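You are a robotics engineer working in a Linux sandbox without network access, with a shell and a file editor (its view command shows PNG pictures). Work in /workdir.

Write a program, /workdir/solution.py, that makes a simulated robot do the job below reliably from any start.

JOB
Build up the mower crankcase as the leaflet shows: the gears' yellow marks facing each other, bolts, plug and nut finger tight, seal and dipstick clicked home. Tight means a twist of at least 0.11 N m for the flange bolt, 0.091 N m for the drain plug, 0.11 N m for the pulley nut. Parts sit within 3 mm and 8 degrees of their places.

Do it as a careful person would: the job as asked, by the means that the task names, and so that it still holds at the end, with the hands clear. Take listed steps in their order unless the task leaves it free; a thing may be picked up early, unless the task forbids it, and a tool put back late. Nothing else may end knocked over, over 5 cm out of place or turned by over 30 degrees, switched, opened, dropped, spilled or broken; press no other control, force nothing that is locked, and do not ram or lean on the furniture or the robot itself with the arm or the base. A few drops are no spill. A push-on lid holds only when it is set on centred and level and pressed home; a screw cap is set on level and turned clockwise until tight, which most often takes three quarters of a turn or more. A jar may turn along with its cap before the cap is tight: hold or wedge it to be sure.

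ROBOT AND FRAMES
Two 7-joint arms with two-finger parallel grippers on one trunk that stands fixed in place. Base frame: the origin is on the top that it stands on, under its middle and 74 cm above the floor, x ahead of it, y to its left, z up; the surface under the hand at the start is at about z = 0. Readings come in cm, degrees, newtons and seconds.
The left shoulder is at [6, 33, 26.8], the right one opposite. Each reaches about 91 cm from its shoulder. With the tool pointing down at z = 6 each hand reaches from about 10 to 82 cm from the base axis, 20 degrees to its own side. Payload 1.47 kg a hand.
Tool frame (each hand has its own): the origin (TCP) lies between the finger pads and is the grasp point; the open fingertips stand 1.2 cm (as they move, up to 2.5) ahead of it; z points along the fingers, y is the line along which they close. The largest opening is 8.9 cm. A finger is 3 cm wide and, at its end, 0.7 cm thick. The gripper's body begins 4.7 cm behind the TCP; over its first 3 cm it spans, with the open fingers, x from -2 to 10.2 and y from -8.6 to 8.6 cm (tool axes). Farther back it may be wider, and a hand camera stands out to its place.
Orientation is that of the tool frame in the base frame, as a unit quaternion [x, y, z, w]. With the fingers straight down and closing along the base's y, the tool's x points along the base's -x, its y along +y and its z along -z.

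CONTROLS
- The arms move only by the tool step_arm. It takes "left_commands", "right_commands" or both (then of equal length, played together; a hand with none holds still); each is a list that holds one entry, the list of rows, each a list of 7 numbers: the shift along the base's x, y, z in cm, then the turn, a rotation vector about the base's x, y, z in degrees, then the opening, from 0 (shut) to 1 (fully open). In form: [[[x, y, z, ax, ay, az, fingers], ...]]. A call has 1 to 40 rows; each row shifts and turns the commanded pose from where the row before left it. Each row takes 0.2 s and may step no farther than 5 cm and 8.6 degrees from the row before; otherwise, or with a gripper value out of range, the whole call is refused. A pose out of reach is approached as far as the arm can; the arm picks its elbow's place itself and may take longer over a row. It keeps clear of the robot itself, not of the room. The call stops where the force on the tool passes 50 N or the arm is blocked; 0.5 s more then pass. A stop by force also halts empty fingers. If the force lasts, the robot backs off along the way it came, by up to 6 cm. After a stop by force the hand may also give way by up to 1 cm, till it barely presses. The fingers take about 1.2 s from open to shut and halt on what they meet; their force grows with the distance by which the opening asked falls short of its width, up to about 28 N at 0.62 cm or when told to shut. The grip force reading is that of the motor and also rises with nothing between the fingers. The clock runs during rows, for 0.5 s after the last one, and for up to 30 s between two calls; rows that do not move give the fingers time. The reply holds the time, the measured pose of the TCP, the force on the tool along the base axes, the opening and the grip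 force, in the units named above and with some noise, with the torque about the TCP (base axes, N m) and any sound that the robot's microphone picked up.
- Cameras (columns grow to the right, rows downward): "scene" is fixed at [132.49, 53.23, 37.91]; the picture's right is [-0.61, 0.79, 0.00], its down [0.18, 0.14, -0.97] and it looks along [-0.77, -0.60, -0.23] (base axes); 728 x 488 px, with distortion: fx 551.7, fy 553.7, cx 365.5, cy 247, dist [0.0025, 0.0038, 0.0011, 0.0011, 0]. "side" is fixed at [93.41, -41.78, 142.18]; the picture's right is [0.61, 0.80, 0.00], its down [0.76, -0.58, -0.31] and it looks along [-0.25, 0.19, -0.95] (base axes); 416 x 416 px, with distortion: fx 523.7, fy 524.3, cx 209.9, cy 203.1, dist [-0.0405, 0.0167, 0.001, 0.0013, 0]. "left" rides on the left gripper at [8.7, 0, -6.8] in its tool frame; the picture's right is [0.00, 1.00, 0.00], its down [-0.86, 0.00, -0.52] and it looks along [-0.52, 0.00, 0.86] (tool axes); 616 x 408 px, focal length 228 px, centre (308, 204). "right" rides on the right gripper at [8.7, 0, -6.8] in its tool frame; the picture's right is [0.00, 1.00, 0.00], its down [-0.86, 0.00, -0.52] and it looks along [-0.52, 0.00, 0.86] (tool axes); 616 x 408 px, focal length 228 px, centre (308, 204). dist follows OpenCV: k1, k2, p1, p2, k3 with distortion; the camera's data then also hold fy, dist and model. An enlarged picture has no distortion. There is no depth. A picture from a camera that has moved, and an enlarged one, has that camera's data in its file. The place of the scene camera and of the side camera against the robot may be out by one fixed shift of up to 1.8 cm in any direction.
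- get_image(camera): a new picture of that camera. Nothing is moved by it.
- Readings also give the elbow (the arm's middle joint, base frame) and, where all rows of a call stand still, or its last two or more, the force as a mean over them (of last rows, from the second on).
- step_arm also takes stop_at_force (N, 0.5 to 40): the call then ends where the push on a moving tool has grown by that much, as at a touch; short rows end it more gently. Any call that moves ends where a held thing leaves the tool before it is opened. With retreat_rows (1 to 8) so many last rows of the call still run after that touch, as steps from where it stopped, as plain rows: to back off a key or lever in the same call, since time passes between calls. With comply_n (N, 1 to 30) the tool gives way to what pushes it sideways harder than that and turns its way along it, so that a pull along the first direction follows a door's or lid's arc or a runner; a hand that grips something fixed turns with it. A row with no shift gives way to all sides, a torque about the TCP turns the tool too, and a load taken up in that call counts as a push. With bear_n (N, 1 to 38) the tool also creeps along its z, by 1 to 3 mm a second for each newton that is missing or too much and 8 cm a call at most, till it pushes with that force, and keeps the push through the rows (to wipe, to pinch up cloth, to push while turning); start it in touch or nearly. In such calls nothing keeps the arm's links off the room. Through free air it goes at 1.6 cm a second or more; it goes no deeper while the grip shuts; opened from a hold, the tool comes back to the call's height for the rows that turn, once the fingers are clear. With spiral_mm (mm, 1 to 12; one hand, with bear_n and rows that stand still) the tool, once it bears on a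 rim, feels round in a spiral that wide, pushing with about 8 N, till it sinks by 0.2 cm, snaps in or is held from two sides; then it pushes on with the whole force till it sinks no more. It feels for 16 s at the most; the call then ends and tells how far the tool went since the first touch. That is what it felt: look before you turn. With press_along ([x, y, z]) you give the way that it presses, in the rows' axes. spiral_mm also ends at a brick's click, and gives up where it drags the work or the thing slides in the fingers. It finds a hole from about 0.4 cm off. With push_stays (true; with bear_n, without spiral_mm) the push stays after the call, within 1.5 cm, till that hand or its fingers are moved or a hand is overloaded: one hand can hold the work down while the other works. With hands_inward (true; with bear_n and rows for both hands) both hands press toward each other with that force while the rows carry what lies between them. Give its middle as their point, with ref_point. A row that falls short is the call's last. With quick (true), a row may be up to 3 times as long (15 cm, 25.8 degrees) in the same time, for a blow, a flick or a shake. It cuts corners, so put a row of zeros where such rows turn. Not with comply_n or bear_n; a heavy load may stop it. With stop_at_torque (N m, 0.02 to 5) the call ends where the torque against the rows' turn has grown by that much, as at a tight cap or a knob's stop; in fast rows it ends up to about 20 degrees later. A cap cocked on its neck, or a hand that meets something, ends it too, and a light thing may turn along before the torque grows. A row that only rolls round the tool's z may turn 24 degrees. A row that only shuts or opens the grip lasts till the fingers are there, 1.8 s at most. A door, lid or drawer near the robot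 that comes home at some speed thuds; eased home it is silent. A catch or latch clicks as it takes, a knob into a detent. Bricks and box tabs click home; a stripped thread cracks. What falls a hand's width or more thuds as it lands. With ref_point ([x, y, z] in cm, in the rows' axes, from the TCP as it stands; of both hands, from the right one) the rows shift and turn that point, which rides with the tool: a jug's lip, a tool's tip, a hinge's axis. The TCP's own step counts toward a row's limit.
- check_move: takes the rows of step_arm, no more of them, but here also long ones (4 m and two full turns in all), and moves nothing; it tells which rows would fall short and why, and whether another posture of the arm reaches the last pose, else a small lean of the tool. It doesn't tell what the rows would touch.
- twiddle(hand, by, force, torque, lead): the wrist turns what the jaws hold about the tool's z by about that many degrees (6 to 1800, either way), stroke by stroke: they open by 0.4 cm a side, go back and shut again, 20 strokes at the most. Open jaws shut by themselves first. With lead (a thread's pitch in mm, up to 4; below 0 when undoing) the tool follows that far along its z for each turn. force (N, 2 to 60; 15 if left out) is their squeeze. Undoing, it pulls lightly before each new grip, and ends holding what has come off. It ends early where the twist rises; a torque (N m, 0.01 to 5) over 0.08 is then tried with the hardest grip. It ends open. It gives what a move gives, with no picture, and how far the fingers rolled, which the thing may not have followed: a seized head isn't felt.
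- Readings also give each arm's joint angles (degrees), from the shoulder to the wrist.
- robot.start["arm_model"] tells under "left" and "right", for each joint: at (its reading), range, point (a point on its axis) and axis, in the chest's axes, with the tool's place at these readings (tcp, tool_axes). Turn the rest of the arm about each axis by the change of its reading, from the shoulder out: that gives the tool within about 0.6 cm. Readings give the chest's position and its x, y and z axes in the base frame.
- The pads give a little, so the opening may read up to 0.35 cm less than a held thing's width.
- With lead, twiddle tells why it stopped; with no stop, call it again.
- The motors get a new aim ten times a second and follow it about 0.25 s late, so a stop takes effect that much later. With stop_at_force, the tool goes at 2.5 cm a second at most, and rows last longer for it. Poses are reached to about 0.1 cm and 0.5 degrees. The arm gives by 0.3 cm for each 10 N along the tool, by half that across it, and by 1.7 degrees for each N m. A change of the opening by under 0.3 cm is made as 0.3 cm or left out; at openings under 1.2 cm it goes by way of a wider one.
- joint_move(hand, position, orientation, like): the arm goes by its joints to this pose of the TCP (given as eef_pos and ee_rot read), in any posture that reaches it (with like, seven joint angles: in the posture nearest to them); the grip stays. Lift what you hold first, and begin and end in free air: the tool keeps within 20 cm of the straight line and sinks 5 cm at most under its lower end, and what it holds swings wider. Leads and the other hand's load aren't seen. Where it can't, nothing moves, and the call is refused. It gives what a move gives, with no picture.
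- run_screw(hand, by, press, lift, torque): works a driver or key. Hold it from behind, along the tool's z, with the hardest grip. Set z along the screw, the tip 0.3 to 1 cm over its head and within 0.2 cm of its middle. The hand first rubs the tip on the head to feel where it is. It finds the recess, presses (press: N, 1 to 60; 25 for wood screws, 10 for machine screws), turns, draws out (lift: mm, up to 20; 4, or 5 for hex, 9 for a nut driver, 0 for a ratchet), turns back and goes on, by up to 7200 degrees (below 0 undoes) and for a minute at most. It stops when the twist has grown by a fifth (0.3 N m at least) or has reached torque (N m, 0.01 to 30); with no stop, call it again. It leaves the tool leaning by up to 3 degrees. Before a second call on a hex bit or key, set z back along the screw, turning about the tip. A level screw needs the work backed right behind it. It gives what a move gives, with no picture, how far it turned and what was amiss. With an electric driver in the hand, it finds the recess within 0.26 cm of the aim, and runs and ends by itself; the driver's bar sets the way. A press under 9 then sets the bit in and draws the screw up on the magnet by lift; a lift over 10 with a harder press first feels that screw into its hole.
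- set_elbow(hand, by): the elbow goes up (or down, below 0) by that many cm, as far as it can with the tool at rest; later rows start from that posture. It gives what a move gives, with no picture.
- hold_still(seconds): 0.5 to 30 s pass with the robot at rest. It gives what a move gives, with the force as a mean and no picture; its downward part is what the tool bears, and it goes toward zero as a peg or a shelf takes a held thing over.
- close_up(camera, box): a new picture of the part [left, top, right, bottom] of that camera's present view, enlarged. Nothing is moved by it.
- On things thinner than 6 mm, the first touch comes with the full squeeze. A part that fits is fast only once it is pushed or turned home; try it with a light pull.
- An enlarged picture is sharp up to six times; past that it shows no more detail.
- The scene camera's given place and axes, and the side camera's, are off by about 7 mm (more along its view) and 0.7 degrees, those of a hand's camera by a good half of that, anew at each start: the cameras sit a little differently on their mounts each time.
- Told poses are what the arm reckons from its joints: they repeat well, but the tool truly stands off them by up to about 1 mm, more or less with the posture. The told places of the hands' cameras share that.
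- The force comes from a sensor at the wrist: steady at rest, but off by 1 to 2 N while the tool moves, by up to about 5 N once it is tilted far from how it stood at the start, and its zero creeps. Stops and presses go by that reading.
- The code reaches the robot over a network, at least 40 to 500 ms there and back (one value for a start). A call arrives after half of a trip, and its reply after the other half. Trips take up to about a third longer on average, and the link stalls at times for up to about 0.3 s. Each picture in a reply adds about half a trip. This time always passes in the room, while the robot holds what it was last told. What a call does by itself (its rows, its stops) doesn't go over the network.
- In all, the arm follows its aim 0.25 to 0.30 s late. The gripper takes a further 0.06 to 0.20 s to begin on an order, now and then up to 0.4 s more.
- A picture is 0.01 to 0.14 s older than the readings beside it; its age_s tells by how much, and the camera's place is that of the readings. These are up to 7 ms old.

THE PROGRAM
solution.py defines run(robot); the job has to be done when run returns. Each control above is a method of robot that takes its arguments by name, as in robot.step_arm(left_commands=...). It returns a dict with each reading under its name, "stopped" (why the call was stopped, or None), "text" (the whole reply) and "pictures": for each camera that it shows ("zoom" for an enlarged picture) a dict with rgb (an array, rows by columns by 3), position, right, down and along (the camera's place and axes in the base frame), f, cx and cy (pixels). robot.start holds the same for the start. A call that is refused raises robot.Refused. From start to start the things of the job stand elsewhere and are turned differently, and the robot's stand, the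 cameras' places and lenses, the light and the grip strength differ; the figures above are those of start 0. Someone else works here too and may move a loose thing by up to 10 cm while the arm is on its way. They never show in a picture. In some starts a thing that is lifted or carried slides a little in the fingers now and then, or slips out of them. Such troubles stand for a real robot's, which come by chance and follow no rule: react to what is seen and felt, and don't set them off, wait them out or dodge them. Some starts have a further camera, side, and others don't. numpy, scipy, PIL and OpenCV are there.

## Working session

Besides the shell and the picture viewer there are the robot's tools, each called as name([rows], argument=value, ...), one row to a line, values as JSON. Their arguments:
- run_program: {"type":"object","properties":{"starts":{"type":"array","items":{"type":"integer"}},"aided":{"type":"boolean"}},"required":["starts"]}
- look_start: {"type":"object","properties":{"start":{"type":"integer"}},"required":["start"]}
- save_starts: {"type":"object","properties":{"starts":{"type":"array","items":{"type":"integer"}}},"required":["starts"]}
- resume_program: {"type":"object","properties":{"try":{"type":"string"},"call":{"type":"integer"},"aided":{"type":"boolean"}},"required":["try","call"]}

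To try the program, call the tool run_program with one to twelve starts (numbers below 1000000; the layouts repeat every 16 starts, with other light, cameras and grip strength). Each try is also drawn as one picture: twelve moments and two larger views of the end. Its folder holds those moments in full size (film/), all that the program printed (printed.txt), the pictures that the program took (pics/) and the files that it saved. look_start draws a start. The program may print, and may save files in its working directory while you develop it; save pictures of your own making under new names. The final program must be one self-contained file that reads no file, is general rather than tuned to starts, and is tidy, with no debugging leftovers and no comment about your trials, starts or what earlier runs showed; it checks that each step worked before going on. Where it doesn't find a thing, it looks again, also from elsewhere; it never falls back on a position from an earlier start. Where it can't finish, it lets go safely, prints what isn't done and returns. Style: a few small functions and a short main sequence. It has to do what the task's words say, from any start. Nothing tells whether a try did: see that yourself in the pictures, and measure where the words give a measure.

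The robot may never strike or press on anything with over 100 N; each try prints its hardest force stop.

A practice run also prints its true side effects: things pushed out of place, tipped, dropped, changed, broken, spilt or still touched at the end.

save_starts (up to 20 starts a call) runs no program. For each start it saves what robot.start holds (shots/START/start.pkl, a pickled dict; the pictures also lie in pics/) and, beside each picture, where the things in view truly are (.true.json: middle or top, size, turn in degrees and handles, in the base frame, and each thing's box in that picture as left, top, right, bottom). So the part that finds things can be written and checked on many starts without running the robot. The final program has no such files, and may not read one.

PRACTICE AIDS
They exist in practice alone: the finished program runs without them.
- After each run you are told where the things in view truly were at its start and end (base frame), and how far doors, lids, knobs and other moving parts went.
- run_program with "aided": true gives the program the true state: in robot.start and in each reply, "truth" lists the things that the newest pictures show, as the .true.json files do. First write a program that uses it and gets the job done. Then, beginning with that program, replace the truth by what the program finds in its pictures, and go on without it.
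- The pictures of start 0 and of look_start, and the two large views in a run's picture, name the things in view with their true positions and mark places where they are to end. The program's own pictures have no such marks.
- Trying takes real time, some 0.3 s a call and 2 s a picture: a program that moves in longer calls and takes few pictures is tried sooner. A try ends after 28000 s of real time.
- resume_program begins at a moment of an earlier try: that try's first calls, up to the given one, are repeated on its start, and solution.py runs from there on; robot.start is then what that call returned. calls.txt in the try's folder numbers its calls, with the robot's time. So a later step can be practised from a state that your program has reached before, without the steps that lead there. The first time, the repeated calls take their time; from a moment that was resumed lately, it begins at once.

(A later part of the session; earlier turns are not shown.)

```bash
cd /workdir; cat src/b_vision.py src/c_models.py
```

```text
# ---------------------------------------------------------------- edge models and their fit

def dotted(corners, spacing):
    """Evenly spaced points along a polyline, each followed by its direction."""
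    corners = np.asarray(corners, float)
    run = np.r_[0, np.cumsum(norm(np.diff(corners, axis=0)))]
    count = max(int(run[-1] / spacing), 1)
    at = (np.arange(count) + 0.5) * run[-1] / count
    leg = np.searchsorted(run, at) - 1
    way = unit(corners[leg + 1] - corners[leg])
    return np.c_[corners[leg] + way * (at - run[leg])[:, None], way]


def ring(radius, z, x=0.0, y=0.0, section=None):
    angle = np.radians(np.arange(0, 360.1, 0.5))
    radius = radius * (section(angle) if section else 1)
    return np.c_[x + radius * np.cos(angle), y + radius * np.sin(angle), z + 0 * angle]


def hexagon(angle):
    """Radius of a hexagon whose flats, one of them towards y, lie at distance 1."""
    return 1 / np.cos(angle % (np.pi / 3) - np.pi / 6)


class Shape:
    """What a part looks like, in its own frame.

    A solid is a closed (radius, z) profile swept round z, with an optional cross-section in place
    of the circle; its corners give edges and it hides what lies behind it, except along the bore.
    Lines are further edges. Pieces are convex point sets that together enclose the solids.
    """

    def __init__(self, *solids, lines=(), bore=0.0, spacing=0.12):
        self.solids, self.pieces, self.bore = [], [], bore
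        marks, walls = [dotted(line, spacing) for line in lines], []
        for profile, section in solids:
            profile = np.array(profile, float)
            mask = cv2.fillPoly(np.zeros((1000, 400), 'u1'), [np.int32(profile * 50 + [0.5, 200.5])], 1)
            self.solids.append((cv2.erode(mask, np.ones((3, 3))), section))
            marks += [dotted(ring(r, z, section=section), spacing) for r, z in profile if r > 0]
            for (r0, z0), (r1, z1) in zip(profile, np.roll(profile, -1, 0)):
                side = dotted([(r0, 0, z0), (r1, 0, z1)], spacing / 2)
                if z1 > z0:
                    ends = [ring(r, z, section=section if section is hexagon else None)[::30]
                            for r, z in ((r0, z0), (r1, z1))]
                    self.pieces.append(np.vstack(np.linspace(*ends, int((z1 - z0) / 0.4) + 2)))
                if z1 - z0 > 0.15 and section is None:
                    walls.append(side)
                elif z1 - z0 > 0.15 and section is hexagon:
                    side = dotted([(r0 * 1.155, 0, z0), (r1 * 1.155, 0, z1)], spacing)
                    marks += [side @ np.kron(np.eye(2), turn(Z, a)[:3, :3]) for a in range(0, 360, 60)]
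        self.marks, self.walls = np.vstack(marks), np.vstack(walls or [np.zeros((0, 6))])
        self.size = norm(np.ptp(self.marks[:, :3], axis=0))

    def contains(self, points):
        x, y, z = np.moveaxis(points, -1, 0)
        row, inside = np.clip(z * 50 + 200.5, 0, 999).astype(int), np.zeros(x.shape, bool)
        for mask, section in self.solids:
            radius = np.hypot(x, y) / (section(np.arctan2(y, x)) if section else 1)
            inside |= mask[row, np.minimum(radius * 50 + 0.5, 399).astype(int)] > 0
        return inside & (np.hypot(x, y) >= self.bore)

    def hides(self, points, eye):
        steps = np.arange(0.06, self.size, max(0.1, self.size / 50))[:, None, None]
        return self.contains(points + steps * unit(eye - points)).any(0)

    def edges(self, eye):
        """The corner and outline points that are seen from eye, with their directions."""
        r, _, z, dr, _, dz = self.walls.T
        cosine = (r + (eye[2] - z) * dr / dz) / (np.hypot(*eye[:2]) + 1e-9)
        edges = [self.marks]
        for side in (-1, 1):
            angle = np.arctan2(eye[1], eye[0]) + side * np.arccos(np.clip(cosine, -1, 1))
            c, s = np.cos(angle), np.sin(angle)
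            edges.append(np.c_[r * c, r * s, z, dr * c, dr * s, dz][np.abs(cosine) < 1])
        edges = np.vstack(edges)
        return edges[~self.hides(edges[:, :3], eye)] if self.solids else edges


def clearness(tensor, nx, ny):
    """How clearly (0 to 1) the picture changes along (nx, ny) and not across it."""
    xx, xy, yy = np.moveaxis(tensor, -1, 0)
    along = np.maximum(xx * nx * nx + 2 * xy * nx * ny + yy * ny * ny, 0)
    clear = np.maximum(np.sqrt(along) - np.sqrt(np.maximum(xx + yy - along, 0)), 0)
    return clear / (clear + 0.03)


class View:
    """A picture together with its camera's pose (columns right, down, along)."""

    def __init__(self, picture, pose):
        self.rgb, self.pose, self.f = picture['rgb'], pose, picture['f']
        self.centre = np.array([picture['cx'], picture['cy']]) - 0.5
        self.blind, self.cache = np.zeros(self.rgb.shape[:2], 'u1'), {}
        level = cv2.GaussianBlur(np.log(self.rgb.astype('f4') + 25), (0, 0), 0.9)
        gx, gy = (cv2.Scharr(level, -1, dx, 1 - dx, scale=1 / 32) for dx in (1, 0))
        self.tensor = np.dstack([(gx * gx).mean(2), (gx * gy).mean(2), (gy * gy).mean(2)])

    def project(self, points):
        local = (points - self.pose[:3, 3]) @ self.pose[:3, :3]
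        return self.centre + self.f * local[..., :2] / np.maximum(local[..., 2:], 0.1)

    def ray(self, pixels, z):
        """Where the lines of sight through these pixels meet the height z."""
        way = np.insert((np.asarray(pixels) - self.centre) / self.f, 2, 1, axis=-1) @ self.pose[:3, :3].T
        return self.pose[:3, 3] + way * (z - self.pose[2, 3]) / way[..., 2:]

    def silhouette(self, points, grow=0):
        """Mask of the convex hull round the points."""
        corners = cv2.convexHull(np.int32(self.project(points).clip(-5000, 5000) + 0.5))
        mask = cv2.fillConvexPoly(np.zeros_like(self.blind), corners, 1)
        return cv2.dilate(mask, np.ones((2 * grow + 1,) * 2)) > 0

    def shows(self, points):
        """Which points lie in the picture and outside its blind part (fingers, a held thing)."""
        pixels, corner = self.project(points), np.array(self.blind.shape[::-1]) - 3
        u, v = np.int32(np.clip(pixels, 0, corner)).T
        return ((pixels > 2) & (pixels < corner)).all(-1) & (self.blind[v, u] == 0)

    def trace(self, shape, pose):
        """The shape's visible edge points, their pixels and their normals in the picture."""
        edges = shape.edges(carry(inv(pose), self.pose[:3, 3]))
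        edges = edges[self.shows(carry(pose, edges[:, :3]))]
        points = carry(pose, edges[:, :3])
        pixels = self.project(points)
        way = unit(self.project(carry(pose, edges[:, :3] + 0.01 * edges[:, 3:])) - pixels)
        return points, pixels, way[:, ::-1] * [1, -1]

    def sample(self, image, pixels):
        return cv2.remap(image, pixels.astype('f4'), None, cv2.INTER_LINEAR)

    def contrast(self, pixels, normals):
        """How clearly an edge runs across each normal; pixels has a row of places for each."""
        return clearness(self.sample(self.tensor, pixels), *np.float32(normals.T[..., None]))

    def fields(self, slack):
        """For eight directions, the clearest edge within slack pixels of each pixel."""
        if slack not in self.cache:
            fields = [clearness(self.tensor, np.cos(a), np.sin(a)) for a in np.arange(8, dtype='f4') * np.pi / 8]
            fields = [cv2.blur(cv2.dilate(field, np.ones((2 * slack + 1,) * 2)), (3, 3)) for field in fields]
            self.cache[slack] = np.array(fields, 'f2')
        return self.cache[slack]


def profiles(shape, pose, views, basis, reach):
    """Contrast along each edge point's normal, and how far each basis step moves the point on it."""
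    along, slopes, steps = [], [], np.arange(-reach, reach + 0.1, 0.5)
    for view in views:
        points, pixels, normals = view.trace(shape, pose)
        if len(points):
            along.append(view.contrast(pixels[:, None] + steps[:, None] * normals[:, None], normals))
            moved = points + 0.01 * (basis[:, None, :3]
                                     + np.cross(np.radians(basis[:, None, 3:]), points - pose[:3, 3]))
            slopes.append(((view.project(moved) - pixels) * normals).sum(-1).T * 100)
    if not along:
        return np.zeros((1, len(steps))), np.zeros((1, len(basis)))
    return np.vstack(along), np.vstack(slopes)


def explore(along, slopes, start):
    """Random search, narrowing as it goes, for the step that lays most points on edges."""
    some = RANDOM.permutation(len(along))[:250]
    along, slopes, middle = along[some], slopes[some], along.shape[1] // 2
    mean, root = np.zeros(len(start)), np.eye(len(start))
    for count in (1500, 500, 300, 300, 300, 300):
        width = int(np.clip(np.median(norm(slopes @ root)) * 0.5, 2, 40))
        wide = ndimage.uniform_filter1d(ndimage.maximum_filter1d(along, width, 1), width + 1, 1)
        steps = mean + RANDOM.normal(size=(count, len(start))) @ root.T
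        at = np.clip(2 * steps @ slopes.T + middle + 0.5, 0, 2 * middle).astype(int)
        merit = wide[np.arange(len(wide)), at].mean(1) - 0.002 * ((start + steps) ** 2).sum(1)
        best = np.argsort(-merit)[:20]
        elite = steps[best] - steps[best[:4]].mean(0)
        mean = steps[best[:4]].mean(0)
        root = np.linalg.cholesky(elite.T @ elite / 20 + 0.05 * root @ root.T)
    return mean


def settle(along, slopes, start):
    """The step that lays the points on their nearest edges, by weighted least squares."""
    peaks = np.where(along >= ndimage.maximum_filter1d(along, 3, 1), along, 0)
    left, right = np.roll(along, 1, 1), np.roll(along, -1, 1)
    fine = np.clip((right - left) / (2 * (2 * along - left - right) + 1e-6), -0.5, 0.5)
    at = (np.arange(along.shape[1]) - along.shape[1] // 2 + fine) / 2
    step = np.zeros(len(start))
    for width in (2.0, 1.5, 1.2, 1.0, 0.8, 0.8):
        pull = peaks ** 2 * np.exp(-0.5 * ((at - (slopes @ step)[:, None]) / width) ** 2)
        total = pull.sum(1) + 1e-9
        weighted = slopes.T * (total / (total + 0.15)) * 0.3
        step = np.linalg.solve(weighted @ slopes + np.eye(len(step)),
                               weighted @ ((pull * at).sum(1) / total) - start)
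    return step


def fit(shape, pose, views, spread, about=None, searches=1):
    """The pose near the given one that suits the views best, and how well it does (0 to 1).

    spread tells how far it may be off: three shifts and three turns, in the frame about if one is given.
    """
    about = shift(*pose[:3, 3]) if about is None else about
    basis = (np.kron(np.eye(2), about[:3, :3]) * spread).T[np.array(spread) > 0]
    basis[:, :3] += np.cross(np.radians(basis[:, 3:]), pose[:3, 3] - about[:3, 3])
    step, found = np.zeros(len(basis)), pose
    for search in range(searches):
        scale = 0.4 ** search
        reach = np.percentile(norm(profiles(shape, found, views, basis * scale, 1)[1]), 90)
        along, slopes = profiles(shape, found, views, basis * scale, int(np.clip(2.5 * reach, 6, 120)))
        step += scale * explore(along, slopes, step)
        found = nudge(pose, step @ basis)
    for _ in range(3):
        step += settle(*profiles(shape, found, views, basis, 7), step)
        found = nudge(pose, step @ basis)
    return found, match(shape, found, views)


def match(shape, pose, views):
    return float(profiles(shape, pose, views, np.eye(6)[:1], 1)[0].max(1).mean())


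# ---------------------------------------------------------------- the case and its parts
# Places are given in the case's frame: under its middle, at the height of the table.

BOARD, RIM = 1.0, 9.48
LID = RIM + 0.2
CRANK, CAM_BORE, GOVERNOR_PIN = (0, -1.85), (0, 3.55), (0, -5.45)
CRANK_STEPS = [(1.4, 7.63), (1.1, 9.4), (1.0, 13.5), (0.8, 15.5), (0.5, 17.15)]
BOLT_HOLES = [(5.1, 8.46), (-5.1, -8.46), (5.1, -8.46), (-5.1, 8.46)]
DOWEL_HOLES = [(-6.05, -4.0), (6.05, 4.0)]
DIPSTICK_HOLE, DRAIN_HOLE = (2.9, -5.95), (2.2, 5.15)


def rounded_box(x, y, radius, z):
    angles = np.radians([90 * k + a for k in range(5) for a in (0, 30, 60, 90)][:17])
    corners = np.repeat([(1, 1), (-1, 1), (-1, -1), (1, -1), (1, 1)], 4, 0)[:17] * [x - radius, y - radius]
    return np.c_[corners + radius * np.c_[np.cos(angles), np.sin(angles)], np.full(17, z)]


def joint_face(z):
    """The outline that case, gasket and cover share: a rounded box with six eyes."""
    lines = [[(-2.5, 8.77 * s, z), (2.5, 8.77 * s, z)] for s in (1, -1)]
    lines += [[(5.42 * s, -5.9 * s, z), (5.42 * s, 3.1 * s, z)] for s in (1, -1)]
    for x, y in BOLT_HOLES + DOWEL_HOLES:
        corner = (x, y) in BOLT_HOLES
        eye = ring(1.1 if corner else 1.04, z, x, y)[1:]
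        lines += [ring(0.45 if corner else 0.55, z, x, y),
                  np.roll(eye, 230 - 2 * round(heading((x, 0.6 * y * corner))), 0)[:460]]
    return lines


def teeth(count, root, tooth_at):
    """Cross-section of a gear of radius 1 with a tooth at the angle tooth_at."""
    def section(angle):
        phase = np.abs(wrap((np.degrees(angle) - tooth_at) * count / 360, 1))
        return np.interp(phase, (0.035, 0.175, 0.25), (1, (1 + root) / 2, root))
    return section


def rod(*profile, section=None):
    return [(0, profile[0][1]), *profile, (0, profile[-1][1])], section


def tube(*profile):
    return profile, None


class Part:
    """A kind of part. Its frame has the origin under it and stands as it is built in.

    rests: the tilts in which it may lie about. period: the turn about z after which its shape looks
    the same (0 if it is round). mark: a spot of yellow paint. flat: the edge of a D-shaped hole.
    """

    def __init__(self, name, colour, shape, rests=(0,), period=0, count=1, mark=None, flat=None, pieces=None):
        self.name, self.colour, self.shape, self.count = name, colour, shape, count
        self.rests, self.period, self.mark, self.flat = rests, period, mark, flat
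        self.pieces = pieces or shape.pieces
        self.points = np.vstack(self.pieces)
        self.height, self.radius = self.points[:, 2].max(), norm(self.points[:, :2]).max()
        self.middle, self.flip = np.array([0, 0, self.height / 2]), shift(z=self.height) @ turn(X, 180)

    def attitudes(self, rest):
        """Ways to lie on a level top at this tilt, with the middle over the origin."""
        upright = rest % 180 == 0
        step = np.clip(30 / self.radius, 4, 20) if upright else 15
        for angle in np.arange(0, max(self.period, 1) if upright else 360, step):
            pose = turn(Z, angle) @ turn(Y, rest) @ shift(*-self.middle)
            yield shift(z=-carry(pose, self.points)[:, 2].min()) @ pose


def slab(lines, bottom=0.0):
    points = np.vstack([dotted(line, 0.7)[:, :3] for line in lines])
    return np.vstack([points, points * [1, 1, 0] + bottom * Z])


CASE = Shape(lines=[*joint_face(RIM), rounded_box(4.7, 8.05, 2.15, RIM)], spacing=0.2)
CRANK_GEAR = Part('crank gear', 'grey', Shape(
    rod((1.97, 0), (1.97, 0.98), section=teeth(16, 0.77, 90)), rod((1.45, 0.98), (1.45, 1.8)),
    lines=[ring(1.16, 1.8)], bore=1.15), period=22.5, mark=(0, 1.33, 1.85))
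CAMSHAFT = Part('camshaft', 'grey', Shape(
    rod((3.8, 2.7), (3.8, 3.62), section=teeth(32, 0.875, 95.625)),
    rod((0.7, 3.62), (0.7, 5.72), (0.52, 6.0)), rod((0.52, 0), (0.7, 0.28), (0.7, 2.7)),
    lines=[ring(2.9, 3.62), ring(1.1, 3.62)], spacing=0.15), rests=(0, 41), period=11.25, mark=(0, -2.2, 3.62))
GOVERNOR_GEAR = Part('governor gear', 'grey', Shape(
    rod((1.97, 0), (1.97, 0.92), section=teeth(16, 0.77, 101.25)), rod((1.22, 0.92), (1.22, 1.37)),
    lines=[ring(0.84, 1.39), ring(0.335, 1.39)]), period=22.5)
SPOOL = Part('governor spool', 'red', Shape(
    rod((0.9, 0), (0.9, 0.15), (0.62, 0.15), (0.62, 1.68), (0.52, 1.8)), spacing=0.08), rests=(0, 99, 180))
THRUST_WASHER = Part('thrust washer', 'orange', Shape(tube((0.98, 0), (1.7, 0), (1.7, 0.19), (0.98, 0.19))))
BEARING = Part('bearing', 'blue', Shape(
    tube((0.98, 0), (2.0, 0), (2.0, 1.1), (1.92, 1.2), (1.03, 1.2), (0.98, 1.1)),
    lines=[ring(1.67, 1.2), ring(1.27, 1.2)]))
DOWEL = Part('dowel', 'steel', Shape(
    rod((0.37, 0), (0.5, 0.14), (0.5, 2.26), (0.37, 2.4)), spacing=0.08), rests=(0, 65, 90), count=2)
GASKET = Part('gasket', 'green', Shape(
    lines=[*joint_face(0.2), rounded_box(4.7, 8.05, 2.15, 0.2)], spacing=0.2),
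    period=180, pieces=[slab(joint_face(0.2))])
BOSSES = [ring(2.2, 3.1, *CRANK), ring(0.85, 2.1, *DIPSTICK_HOLE), ring(0.93, 2.35, *DRAIN_HOLE)]
COVER = Part('cover', 'grey', Shape(lines=[
    *joint_face(1.6), *BOSSES, ring(1.74, 3.1, *CRANK), ring(0.54, 2.1, *DIPSTICK_HOLE),
    ring(0.57, 2.35, *DRAIN_HOLE)], spacing=0.2),
    period=360, pieces=[slab(joint_face(1.6)), *(slab([boss], 1.6) for boss in BOSSES)])
BOLT = Part('bolt', 'steel', Shape(
    rod((0.3, 0), (0.38, 0.1), (0.38, 2.58), (0.9, 2.58), (0.9, 2.71)),
    rod((0.652, 2.71), (0.652, 3.61), (0.575, 3.7), section=hexagon), spacing=0.1),
    rests=(0, 55, 78, 100, 180), period=60, count=4)
SEAL = Part('seal', 'red', Shape(tube(
    (0.96, 0.1), (1.06, 0), (1.5, 0), (1.6, 0.1), (1.6, 0.9), (1.5, 1.0), (1.06, 1.0), (0.96, 0.9))), rests=(0, 35))
DIPSTICK = Part('dipstick', 'yellow', Shape(rod(
    (0.11, 0), (0.2, 0.1), (0.2, 3.33), (0.34, 3.33), (0.47, 3.47), (0.47, 4.04), (1.0, 4.04), (1.0, 5.67),
    (0.8, 5.8)), spacing=0.1), rests=(0, 90))
PLUG = Part('drain plug', 'yellow', Shape(
    rod((0.355, 0), (0.47, 0.12), (0.47, 0.9), (1.0, 0.9), (1.0, 1.02)),
    rod((0.8, 1.02), (0.8, 2.1), section=hexagon), spacing=0.1), rests=(0, 98, 180), period=60)
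PULLEY = Part('pulley', 'grey', Shape(
    rod((2.7, 0), (2.7, 0.18), (1.9, 0.8), (1.9, 1.2), (2.7, 1.82), (2.7, 2.0)), lines=[ring(0.84, 2.0)], bore=0.8),
    flat=Shape(lines=[[(-0.5, y, z), (0.5, y, z)] for y, z in ((-0.67, 2.0), (-0.6, 1.92))], spacing=0.03))
PULLEY_WASHER = Part('pulley washer', 'grey', Shape(tube((0.57, 0), (1.48, 0), (1.48, 0.3), (0.57, 0.3))))
NUT = Part('nut', 'steel', Shape(
    rod((0.82, 0), (0.82, 1.1), section=hexagon), lines=[ring(0.61, 1.1), ring(0.61, 0)], bore=0.53, spacing=0.08),
    rests=(0, 30, 90), period=60)
LARGE = [CAMSHAFT, BEARING, PULLEY, CRANK_GEAR, GOVERNOR_GEAR, DIPSTICK, PLUG, SEAL, SPOOL, THRUST_WASHER,
         PULLEY_WASHER]
SMALL = [BOLT, NUT, DOWEL]
KIT = [part for part in [GASKET, COVER, *LARGE, *SMALL] for _ in range(part.count)]

# The fittings of the kit's board, as boxes: middle x, middle y, half length, half width, top.
CASE_BOXES = [(0, 0, 6.2, 9.6, RIM), (0, 0, 7.1, 5.1, RIM), (-9.2, -1.85, 3.2, 3.6, 8.3), (*CRANK, 1, 1, 17.2)]
FITTINGS = [(0, 0, 16, 41, BOARD), (0, 0, 7.5, 11, 1.8), (5, 17.5, 1.15, 1.15, 5.0), (9.5, -25, 1.3, 1.3, 2.5),
            (13, 24.5, 1.15, 1.15, 2.2), (7, -39, 0.3, 0.3, 2.2), (5, -16.5, 0.85, 0.85, 2.1),
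            (5, -16.5, 1.9, 0.25, 1.9), (5, 33, 0.45, 0.45, 2.3), (5, 33, 1.7, 0.25, 1.9),
            *[(13, y, 1.15, 1.15, 1.8) for y in (-9, -4)], *[(-8, y, 6.3, 0.35, 2.0) for y in (-22, -33)],
            *[(13, y, 0.95, 0.95, 3.55) for y in (2, 7.5, 13, 18.5)]]
TABLE_FRONT, LEAFLET_FRONT = 69.5, 31.0
```

```bash
cd /workdir; cat src/d_search.py src/e_hand.py
```

```text
# ---------------------------------------------------------------- finding things in pictures

class Thing:
    """One part, its pose and how well that suits the pictures."""

    def __init__(self, part, pose, score=1.0):
        self.part, self.pose, self.score = part, pose, score
        self.vague = False

    @property
    def middle(self):
        return carry(self.pose, self.part.middle)

    @property
    def points(self):
        return carry(self.pose, self.part.points)

    def overlaps(self, other):
        return norm((self.middle - other.middle)[:2]) < 0.5 + min(self.part.radius, other.part.radius)

    def gap_to(self, other):
        """From this thing's middle to the other's nearest point, seen from above."""
        return norm((other.points - self.middle)[:, :2]).min()

    def same(self, other):
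        """Whether the other thing, which is well seen, is what was taken for this one."""
        return self.gap_to(other) < 0.6 if self.vague else self.part is other.part and self.overlaps(other)


CAMERA = frame([8.66, 0, -6.8], np.array([[0, 1, 0], [-0.856, 0, -0.517], [-0.517, 0, 0.856]]).T)


def calibrate(views, case):
    """The camera's true place on the hand, the case's pose and the error left, in pixels."""
    points = CASE.marks[::10, :3]
    seen = [view.project(carry(fit(CASE, case, [view], (.8, .8, .8, .5, .5, .5), searches=2)[0], points))
            for _, view in views]

    def errors(x):
        for tool, view in views:
            view.pose = tool @ nudge(CAMERA, x[:6])
        placed = carry(nudge(case, np.r_[x[6:8], 0, 0, 0, x[8]]), points)
        return np.ravel([view.project(placed) - pixels for (_, view), pixels in zip(views, seen)])

    x = optimize.least_squares(errors, np.zeros(9)).x
    return nudge(CAMERA, x[:6]), nudge(case, np.r_[x[6:8], 0, 0, 0, x[8]]), errors(x).std()


def scan(shape, poses, view, reach, step):
    """Each pose slid sideways, by up to reach, to where its edges match best; the best come first."""
    slides = np.mgrid[-reach:reach + 1e-6:step, -reach:reach + 1e-6:step, 0:1].reshape(3, -1).T
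    slack = round(0.6 * step * view.f / norm(poses[0][:3, 3] - view.pose[:3, 3]))
    fields, found = view.fields(max(slack, 1)), []
    for pose in poses:
        points, _, normals = view.trace(shape, pose)
        if len(points) > 20:
            some = np.linspace(0, len(points) - 1, min(len(points), 120)).astype(int)
            bins = np.round(np.arctan2(normals[some, 1], normals[some, 0]) * 8 / np.pi).astype(int) % 8
            u, v = np.moveaxis(view.project(points[some] + slides[:, None]) + 0.5, -1, 0).astype(int)
            merit = fields[bins, v.clip(0, fields.shape[1] - 1), u.clip(0, fields.shape[2] - 1)].mean(1)
            found.append((merit.max(), shift(*slides[merit.argmax()]) @ pose))
    return [pose for _, pose in sorted(found, key=lambda entry: -entry[0])]


def tints(view):
    """Logarithm of red over green and of blue over green for every pixel."""
    level = np.log(cv2.GaussianBlur(view.rgb.astype('f4'), (0, 0), 1) + 8)
    return level[..., ::2] - level[..., 1:2]


def colours(view):
    """Masks of the parts' colours, judged against the tint of the wooden board."""
    tint = tints(view) - view.wood
    wooden = (np.abs(tint + [0, 0.03]) < [0.15, 0.1]).all(-1)
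    red, blue = np.moveaxis(tint - (np.median(tint[wooden], 0) if wooden.mean() > 0.1 else 0), -1, 0)
    grey = (blue > 0.11) & (blue < 0.45) & (red > -0.24) & (red < 0.2)
    return {'grey': grey, 'steel': grey & (view.rgb[..., 1] > 32), 'blue': blue > 0.45,
            'red': (red > 0.38) & (blue > -0.35), 'orange': (red > 0.15) & (blue < -0.2) & (red > -0.6 * blue),
            'yellow': (blue < -0.5) & (red < 0.45), 'green': (red < -0.25) & (blue < 0.4)}


def box_corners(x, y, half_x, half_y, top):
    return np.array(list(itertools.product((x - half_x, x + half_x), (y - half_y, y + half_y), (0, top))))


def floor_at(case, point):
    x, y, _ = carry(inv(case), point)
    return BOARD if abs(x) < FITTINGS[0][2] and abs(y) < FITTINGS[0][3] else 0.0


def yellowness(part, pose, views):
    """How yellow the views are, at most, where the part's mark should be."""
    spot = carry(pose, part.mark)[None]
    seen = [view.sample(view.rgb, view.project(spot)[None])[0, 0] + 8.0 for view in views if view.shows(spot)[0]]
    return max((np.log(green / blue) for _, green, blue in seen), default=0.0)


def orient(part, pose, views):
    """The pose turned about the part's axis so that its flats or its mark lie as in the views."""
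    if part.mark:
        turns, merit = np.arange(0, 360, part.period), lambda turned: yellowness(part, turned, views)
    elif part.flat:
        turns, merit = np.arange(0, 360, 2), lambda turned: match(part.flat, turned, views)
    else:
        turns, merit = range(0, 60 if part.period == 60 else 1, 8), lambda turned: match(part.shape, turned, views)
    return max((pose @ turn(Z, angle) for angle in turns), key=merit)


def guesses(part, spots, floor, view):
    """Likely poses of a part whose patch in the view covers these spots."""
    middle = spots.mean(0)
    spread, ways = np.linalg.eigh(np.cov(spots[:, :2].T))
    place = shift(*cv2.minEnclosingCircle(np.float32(spots[:, :2]))[0], floor)
    slender = part.height > 3 * part.radius
    for rest in part.rests:
        poses = [place @ attitude for attitude in part.attitudes(rest)]
        if slender and rest % 180:
            for way in (ways[:, 1], -ways[:, 1]) if spread[1] > 1.5 * spread[0] else ():
                yield place @ turn(Z, heading(way)) @ next(part.attitudes(rest))
        else:
            reach = 0.5 + 0.3 * norm(spots - middle).max()
            yield from scan(part.shape, poses, view, reach, 0.08 + 0.05 * reach)[:2]


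def coverage(part, pose, view, patch):
    """How well (0 to 1) the part would cover a patch of the picture and little else."""
    body = view.silhouette(carry(pose, part.points))
    if part.shape.solids:
        rows, columns = np.nonzero(body)
        behind = view.ray(np.c_[columns, rows], carry(pose, part.points)[:, 2].min())
        body[rows, columns] = part.shape.hides(carry(inv(pose), behind), carry(inv(pose), view.pose[:3, 3]))
    shared = (body & patch).sum()
    return shared / patch.sum() * (shared / (body.sum() + 1)) ** 0.3


def patches(view, mask):
    """Each patch of the mask as its pixels, their convex hull and the radius (cm) of the circle round it."""
    scale = view.f / view.pose[2, 3] / 1.1
    mask = cv2.morphologyEx(mask.astype('u1'), cv2.MORPH_OPEN, np.ones((3, 3)))
    mask = cv2.morphologyEx(mask, cv2.MORPH_CLOSE, np.ones((int(0.35 * scale) | 1,) * 2))
    for outline in cv2.findContours(mask, cv2.RETR_EXTERNAL, cv2.CHAIN_APPROX_SIMPLE)[0]:
        if cv2.contourArea(cv2.convexHull(outline)) > 0.25 * scale ** 2:
            hull = cv2.fillConvexPoly(np.zeros_like(mask), cv2.convexHull(outline), 1) > 0
            yield hull & (mask > 0), hull, cv2.minEnclosingCircle(outline)[1] / scale


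def candidates(part, views, mask, case, *likely):
    """The Things of this kind that the patches of the mask, which belongs to the first view, may be."""
    view, lean = views[0], 30 / (part.shape.size + 1)
    for pixels, hull, radius in patches(view, mask):
        if not 0.5 * part.radius < radius < 0.9 * part.shape.size:
            continue
        patch = hull if part in (GASKET, COVER, BEARING) else pixels
        half = min(part.height / 2, part.radius)
        floor = floor_at(case, view.ray(np.argwhere(patch).mean(0)[::-1], BOARD + half))
        spots = view.ray(np.argwhere(patch)[:, ::-1], floor + half)
        for pose in [*likely, *guesses(part, spots, floor, view)]:
            pose = fit(part.shape, orient(part, pose, views), views, (.25, .25, .4, lean, lean, lean))[0]
            if part.period == 60:
                pose = fit(part.shape, orient(part, pose, views), views, (.1, .1, .2, 4, 4, 4))[0]
            pose = orient(part, pose, views) if part.mark or part.flat else pose
            score = match(part.shape, pose, views) * coverage(part, pose, view, patch)
            if part.mark and yellowness(part, pose, views) < 0.7:
                score *= 0.6
            yield Thing(part, pose, score * view.shows(carry(pose, part.points)).mean())


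def free_colours(view, case, known):
    """The colour masks without the case, the known things and what lies beyond the table."""
    ahead = view.ray(np.dstack(np.indices(view.blind.shape)[::-1]), 0)[..., 0]
    free = (ahead < TABLE_FRONT + 1) & (ahead > LEAFLET_FRONT - 5) & (view.blind == 0)
    for box in CASE_BOXES:
        free &= ~view.silhouette(carry(case, box_corners(*box)), 2)
    for thing in known:
        if thing.part is not GASKET:
            free &= ~view.silhouette(thing.points, 2)
    masks = {name: mask & free for name, mask in colours(view).items()}
    masks['green'] &= view.silhouette(carry(case, box_corners(*FITTINGS[0])))
    return masks


def inventory(views, case, wanted):
    """The wanted parts that the views show. Small steel parts are only noted, each as a standing bolt."""
    things = []
    for group in ([GASKET, COVER], LARGE):
        masks = [free_colours(view, case, things) for view in views]
        seen = [thing for part in group if part in wanted for view, mask in zip(views, masks)
                for thing in candidates(part, [view], mask[part.colour], case)]
        for thing in sorted(seen, key=lambda thing: -thing.score):
            if thing.score > 0.3 and not any(thing.part is other.part or thing.overlaps(other) for other in things):
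                things.append(thing)
    spots = []
    for view in views:
        for pixels, _, radius in patches(view, free_colours(view, case, things)['steel']):
            place = view.ray(np.argwhere(pixels).mean(0)[::-1], 2.0) * [1, 1, 0]
            if radius < 4:
                spots.append(Thing(BOLT, shift(*place), (tints(view) - view.wood)[pixels, 1].mean()))
    for spot in sorted(spots, key=lambda spot: -spot.score):
        if not any(spot.overlaps(other) for other in things):
            spot.vague = True
            things.append(spot)
    return things


# ---------------------------------------------------------------- hands and the room they need

FULL_GAP = 8.88


class Failure(Exception):
    """A step did not work; the message tells what was seen or felt."""


class OutOfSight(Failure):
    """No camera can be brought to see a place."""


def fingertip(gap):
    """How far the fingertips stand ahead of the TCP at this opening."""
    return 5.5 * np.sqrt(1 - ((gap - 1.79) / 11) ** 2) - 3.0


def skin(x, y, z, spacing):
    """Points on the faces of the box with these ranges."""
    axes = [np.linspace(low, high, int(np.ceil(abs(high - low) / spacing)) + 1) for low, high in (x, y, z)]
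    grid = np.stack(np.meshgrid(*axes, indexing='ij'), -1)
    outer = np.ones(grid.shape[:3], bool)
    outer[1:-1, 1:-1, 1:-1] = False
    return grid[outer]


PAD = np.vstack([skin((-1.25, 1.25), (0, 0.7), (-0.3, 0), 0.3), skin((-1.55, 1.55), (0, 0.7), (-3.9, -0.3), 0.35)])
FINGER = [PAD, skin((-0.9, 0.9), (0.7, 1.15), (-3.9, -0.9), 0.5), skin((-1.5, 1.5), (0.1, 1.7), (-5.2, -3.9), 0.6),
          skin((-1.5, 1.5), (0.1, 3.4), (-6.0, -5.2), 0.7), skin((-1.0, 1.0), (0.1, 4.4), (-8.0, -6.0), 0.8)]
BODY = np.vstack([skin((-2.3, 3.6), (-5.3, 5.3), (-8, -4.6), 0.8), skin((-6, 5), (-5.3, 5.3), (-28, -7.8), 1.5),
                  skin((7.5, 12), (-2.6, 2.6), (-11, -5.8), 1.0)])


def fingers(gap):
    """The pieces of both fingers, as points in the tool's frame."""
    return [(piece + [0, gap / 2, fingertip(gap)]) * [1, side, 1] for side in (1, -1) for piece in FINGER]


def gripper(*gaps):
    return np.vstack([BODY, *(piece for gap in gaps for piece in fingers(gap))])


class Relief:
    """Height of whatever stands at each spot round the case."""
    CELL, CORNER = 0.1, np.array([-45, -75])

    def __init__(self, case):
        self.to_case = inv(case)
        x, y = np.mgrid[:800, :1500] * self.CELL + self.CORNER[:, None, None]
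        self.height = np.clip((LEAFLET_FRONT + 1 - case[0, 3] - x) * 2.5, 0, 30) * (np.abs(y + case[1, 3]) < 28)
        self.height = self.height.astype('f4')
        for box in FITTINGS + CASE_BOXES[2:3]:
            self.add(box_corners(*box))
        self.add(rounded_box(5.42, 8.77, 2.87, RIM))
        self.add(rounded_box(4.7, 8.05, 2.15, 7.0), replace=True)
        for centre, steps in [*[(hole, [(1.1, RIM)]) for hole in BOLT_HOLES + DOWEL_HOLES],
                              (CRANK, CRANK_STEPS), (GOVERNOR_PIN, [(0.8, 7.6), (0.3, 10.25)])]:
            for radius, top in steps:
                self.add(ring(radius, top, *centre))

    def add(self, points, replace=False):
        """Raises the convex hull of the points (in the case's frame) to the highest of them."""
        cells = np.int32((points[:, 1::-1] - self.CORNER[::-1]) / self.CELL + 0.5)
        (left, top), (right, bottom) = cells.min(0).clip(0), cells.max(0).clip(0) + 1
        height = self.height[top:bottom, left:right]
        inside = cv2.fillConvexPoly(np.zeros(height.shape, 'u1'), cv2.convexHull(cells - np.int32([left, top])), 1) > 0
        height[inside] = np.maximum(height[inside] * (not replace), points[:, 2].max())

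    def with_parts(self, things):
        """A copy in which these things stand too."""
        relief = copy.copy(self)
        relief.height = self.height.copy()
        for thing in things:
            for piece in thing.part.pieces:
                relief.add(carry(self.to_case @ thing.pose, piece))
        return relief

    def above(self, points):
        """How high each of the points (in the base frame) is above what stands there."""
        x, y, z = np.moveaxis(carry(self.to_case, points) - [*self.CORNER, 0], -1, 0)
        return z - self.height[np.int32(x / self.CELL + 0.5).clip(0, 799), np.int32(y / self.CELL + 0.5).clip(0, 1499)]

    def clearance(self, pose, points):
        return self.above(carry(pose, points)).min()

    def leeway(self, pose, points):
        """How far, up to 0.8, the points at this pose may stray sideways and stay clear; below 0 if they touch."""
        free = -1
        for reach in (0, 0.1, 0.2, 0.35, 0.55, 0.8):
            if min(self.clearance(shift(*reach * way) @ pose, points) for way in (X, Y, -X, -Y)) < 0.05:
                break
            free = reach
        return free

    def hidden(self, thing, eye):
        """The share of the thing's upper half that cannot be seen from eye."""
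        tops = thing.points[thing.points[:, 2] > thing.middle[2]][::3]
        return (self.above(np.linspace(tops, eye[None], 60)[3:]) < 0).any(0).mean()

    def grown(self, margin):
        relief = copy.copy(self)
        relief.height = cv2.dilate(self.height, np.ones((2 * round(margin / self.CELL) + 1,) * 2))
        return relief


def downward(position, yaw, pitch=0.0):
    """Tool pose with the fingers down; at yaw 0 the camera is on the robot's side."""
    return shift(*position) @ turn(Z, yaw) @ turn(Y, 180 + pitch)


def strides(start, goal, pace):
    """Equal rows, of pace cm at most, that lead from one pose to the other."""
    step = offset(start, goal)
    count = int(max(norm(step[:3]) / pace, norm(step[3:]) / 8)) + 1
    return [step / count] * count


class Hand:
    """One arm with its gripper and camera."""

    def __init__(self, robot, name, readings):
        self.robot, self.name, self.readings = robot, name, readings
        self.side = 1 if name == 'left' else -1
        self.model = {key: np.array(value) for key, value in robot.start['arm_model'][name].items()}
        self.aim, self.opening = self.pose, FULL_GAP
        self.camera, self.case, self.wood = CAMERA, None, None
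        self.load = None

    @property
    def pose(self):
        return frame(self.reading('eef_pos'), Rotation.from_quat(self.reading('ee_rot')).as_matrix())

    @property
    def gap(self):
        return float(self.reading('finger_gap'))

    @property
    def held(self):
        """The pose of the held part."""
        return self.pose @ self.load.pose

    def reading(self, key):
        return np.array(self.readings[f'{self.name}_{key}'])

    def call(self, control, **arguments):
        reply = getattr(self.robot, control)(**arguments)
        self.readings.update(reply)
        if self.load and 'left the tool' in (reply['stopped'] or ''):
            name, self.load, self.aim = self.load.part.name, None, self.pose
            raise Failure(f'the {name} slipped out of the fingers')
        return reply

    def forward(self, joints):
        """The tool's pose, and a point and the axis of each joint, at these joint angles."""
        chain, points, axes = shift(*self.robot.start['chest position']), [], []
        for point, axis, angle in zip(self.model['point'], self.model['axis'], joints - self.model['at']):
            points.append(carry(chain, point))
            axes.append(chain[:3, :3] @ axis)
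            spin = turn(unit(axis), angle)
            chain = chain @ shift(*(point - spin[:3, :3] @ point)) @ spin
        return chain @ frame(self.model['tcp'], self.model['tool_axes'].T), np.array(points), np.array(axes)

    def joints_for(self, pose):
        """Joint angles that reach the pose with the elbow high and off the leaflet, or None."""
        bearing = heading(pose[:2, 3] - 20 * pose[:2, 2] - self.model['point'][0, :2])
        joints = np.array([-self.side * bearing, 20, 0, 85, 0, 75, 0])
        joints[6] = self.side * wrap(heading(self.forward(joints)[0][:3, 1]) - heading(pose[:3, 1])) * -1
        for _ in range(25):
            reached, points, axes = self.forward(joints)
            error = offset(reached, pose) * [1, 1, 1, 0.35, 0.35, 0.35]
            if np.abs(error).max() < 0.03:
                joints[6] = wrap(joints[6])
                fits = joints[1] < (58.5 if joints[0] > -8 else 75) and joints[3] > 28 and abs(joints[6]) < 168
                return joints if fits and -90 < joints[5] < 170 and abs(joints[4]) < 165 else None
            slopes = np.vstack([np.cross(axes, reached[:3, 3] - points).T, 20 * axes.T]) * [1, 1, 0, 1, 1, 1, 1]
            step = np.degrees(slopes.T @ np.linalg.solve(slopes @ slopes.T + np.eye(6), error))
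            joints = joints + step / max(1, np.abs(step).max() / 25)
        return None

    def points(self):
        """The gripper and what it holds, as points in the tool's frame."""
        return np.vstack([gripper(self.gap), *([self.load.points] if self.load else [])])

    def rows(self, rows, **options):
        """Plays rows of shifts and turns; tells why the call stopped, if it did."""
        for first in range(0, len(rows), 40):
            commands = [[*map(float, row), float(self.opening / FULL_GAP)] for row in rows[first:first + 40]]
            stopped = self.call('step_arm', **{f'{self.name}_commands': [commands]}, **options)['stopped']
            if stopped or 'bear_n' in options:
                self.aim = self.pose
                return stopped
            for row in commands:
                self.aim = nudge(self.aim, row[:6])
        return None

    def move(self, goal, pace=4.0, rest=1, **options):
        """Straight to the goal, pace cm a row; tells why the call stopped, if it did."""
        return self.rows(strides(self.aim, goal, pace) + [np.zeros(6)] * rest, **options)

    def go(self, goal, pace=4.0, rest=1):
        stopped = self.move(goal, pace, rest)
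        if stopped:
            raise Failure(f'the {self.name} arm stopped: {stopped}')

    def feel(self, goal, pace=0.45, force=6):
        """Slowly to the goal or to the first touch; tells how far from the goal it ended."""
        self.aim = self.pose
        self.move(goal, pace, stop_at_force=force)
        return norm(offset(self.pose, goal)[:3])

    def sink(self, distance, force=6):
        """Straight down by this far, or until it pushes with this force."""
        self.feel(shift(z=-distance) @ self.pose, 0.2, force)

    def rise(self, distance, pace=1.5):
        self.go(shift(z=distance) @ self.aim, pace, rest=0)

    def grip(self, opening):
        self.opening = float(np.clip(opening, 0, FULL_GAP))
        self.rows([np.zeros(6)])

    def back_off(self, distance):
        self.go(self.aim @ shift(z=-distance), 1.5, rest=0)

    def swing(self, path, joints):
        """To the path's end by the joints or, where that is refused, along the path."""
        quaternion = Rotation.from_matrix(path[-1][:3, :3]).as_quat()
        try:
            stopped = self.call('joint_move', hand=self.name, position=path[-1][:3, 3].tolist(),
                                orientation=quaternion.tolist(), like=joints.tolist())['stopped']
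            self.aim = self.pose if stopped else path[-1]
        except self.robot.Refused:
            stopped = self.rows([row for leg in zip([self.aim] + path, path) for row in strides(*leg, 4.0)])
        if stopped:
            raise Failure(f'the {self.name} arm stopped: {stopped}')

    def travel(self, goal, relief):
        """To the goal through free air: up as far as needed, across, and down."""
        points, now, relief = self.points(), self.aim, relief.grown(0.8)
        for level in np.arange(min(now[2, 3], goal[2, 3]), 45, 2.0):
            start, end = (shift(z=max(level - pose[2, 3], 0)) @ pose for pose in (now, goal))
            first, last = self.joints_for(start), self.joints_for(end)
            first = self.reading('joint angles') if first is None or start is now else first
            if last is None:
                break
            path = [self.forward(joints)[0] for joints in np.linspace(first, last, 40)]
            if min(relief.clearance(pose, points) for pose in path) > 1.0:
                if start[2, 3] > now[2, 3] + 0.05:
                    self.go(start, rest=0)
                if np.abs(last - first).max() < 20:
                    self.go(end, rest=0)
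                else:
                    self.swing(path[1:-1] + [end], last)
                return self.go(goal)
        raise Failure(f'the {self.name} arm finds no free way')

    def look(self, points=None, margin=0.6):
        """A picture from this hand, enlarged round the points (base frame) if any are given."""
        pose = self.pose @ self.camera
        if points is None:
            view = View(self.call('get_image', camera=self.name)['pictures'][self.name], pose)
        else:
            whole = self.robot.start['pictures'][self.name]
            local, size = carry(inv(pose), points), np.array(whole['rgb'].shape[1::-1])
            pixels = [whole['cx'], whole['cy']] + whole['f'] * local[:, :2] / local[:, 2:].clip(1)
            half = np.maximum(np.ptp(pixels, axis=0) / 2 + margin * whole['f'] / local[:, 2].min(), size / 12)
            middle = np.clip((pixels.min(0) + pixels.max(0)) / 2, size / 12, size * 11 / 12)
            box = np.int32(np.clip([middle - half, middle + half], 0, size)).ravel().tolist()
            view = View(self.call('close_up', camera=self.name, box=box)['pictures']['zoom'], pose)
        for piece in fingers(self.gap):
            view.blind |= view.silhouette(carry(self.pose, piece), 2)
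        view.wood = self.wood
        return view
```

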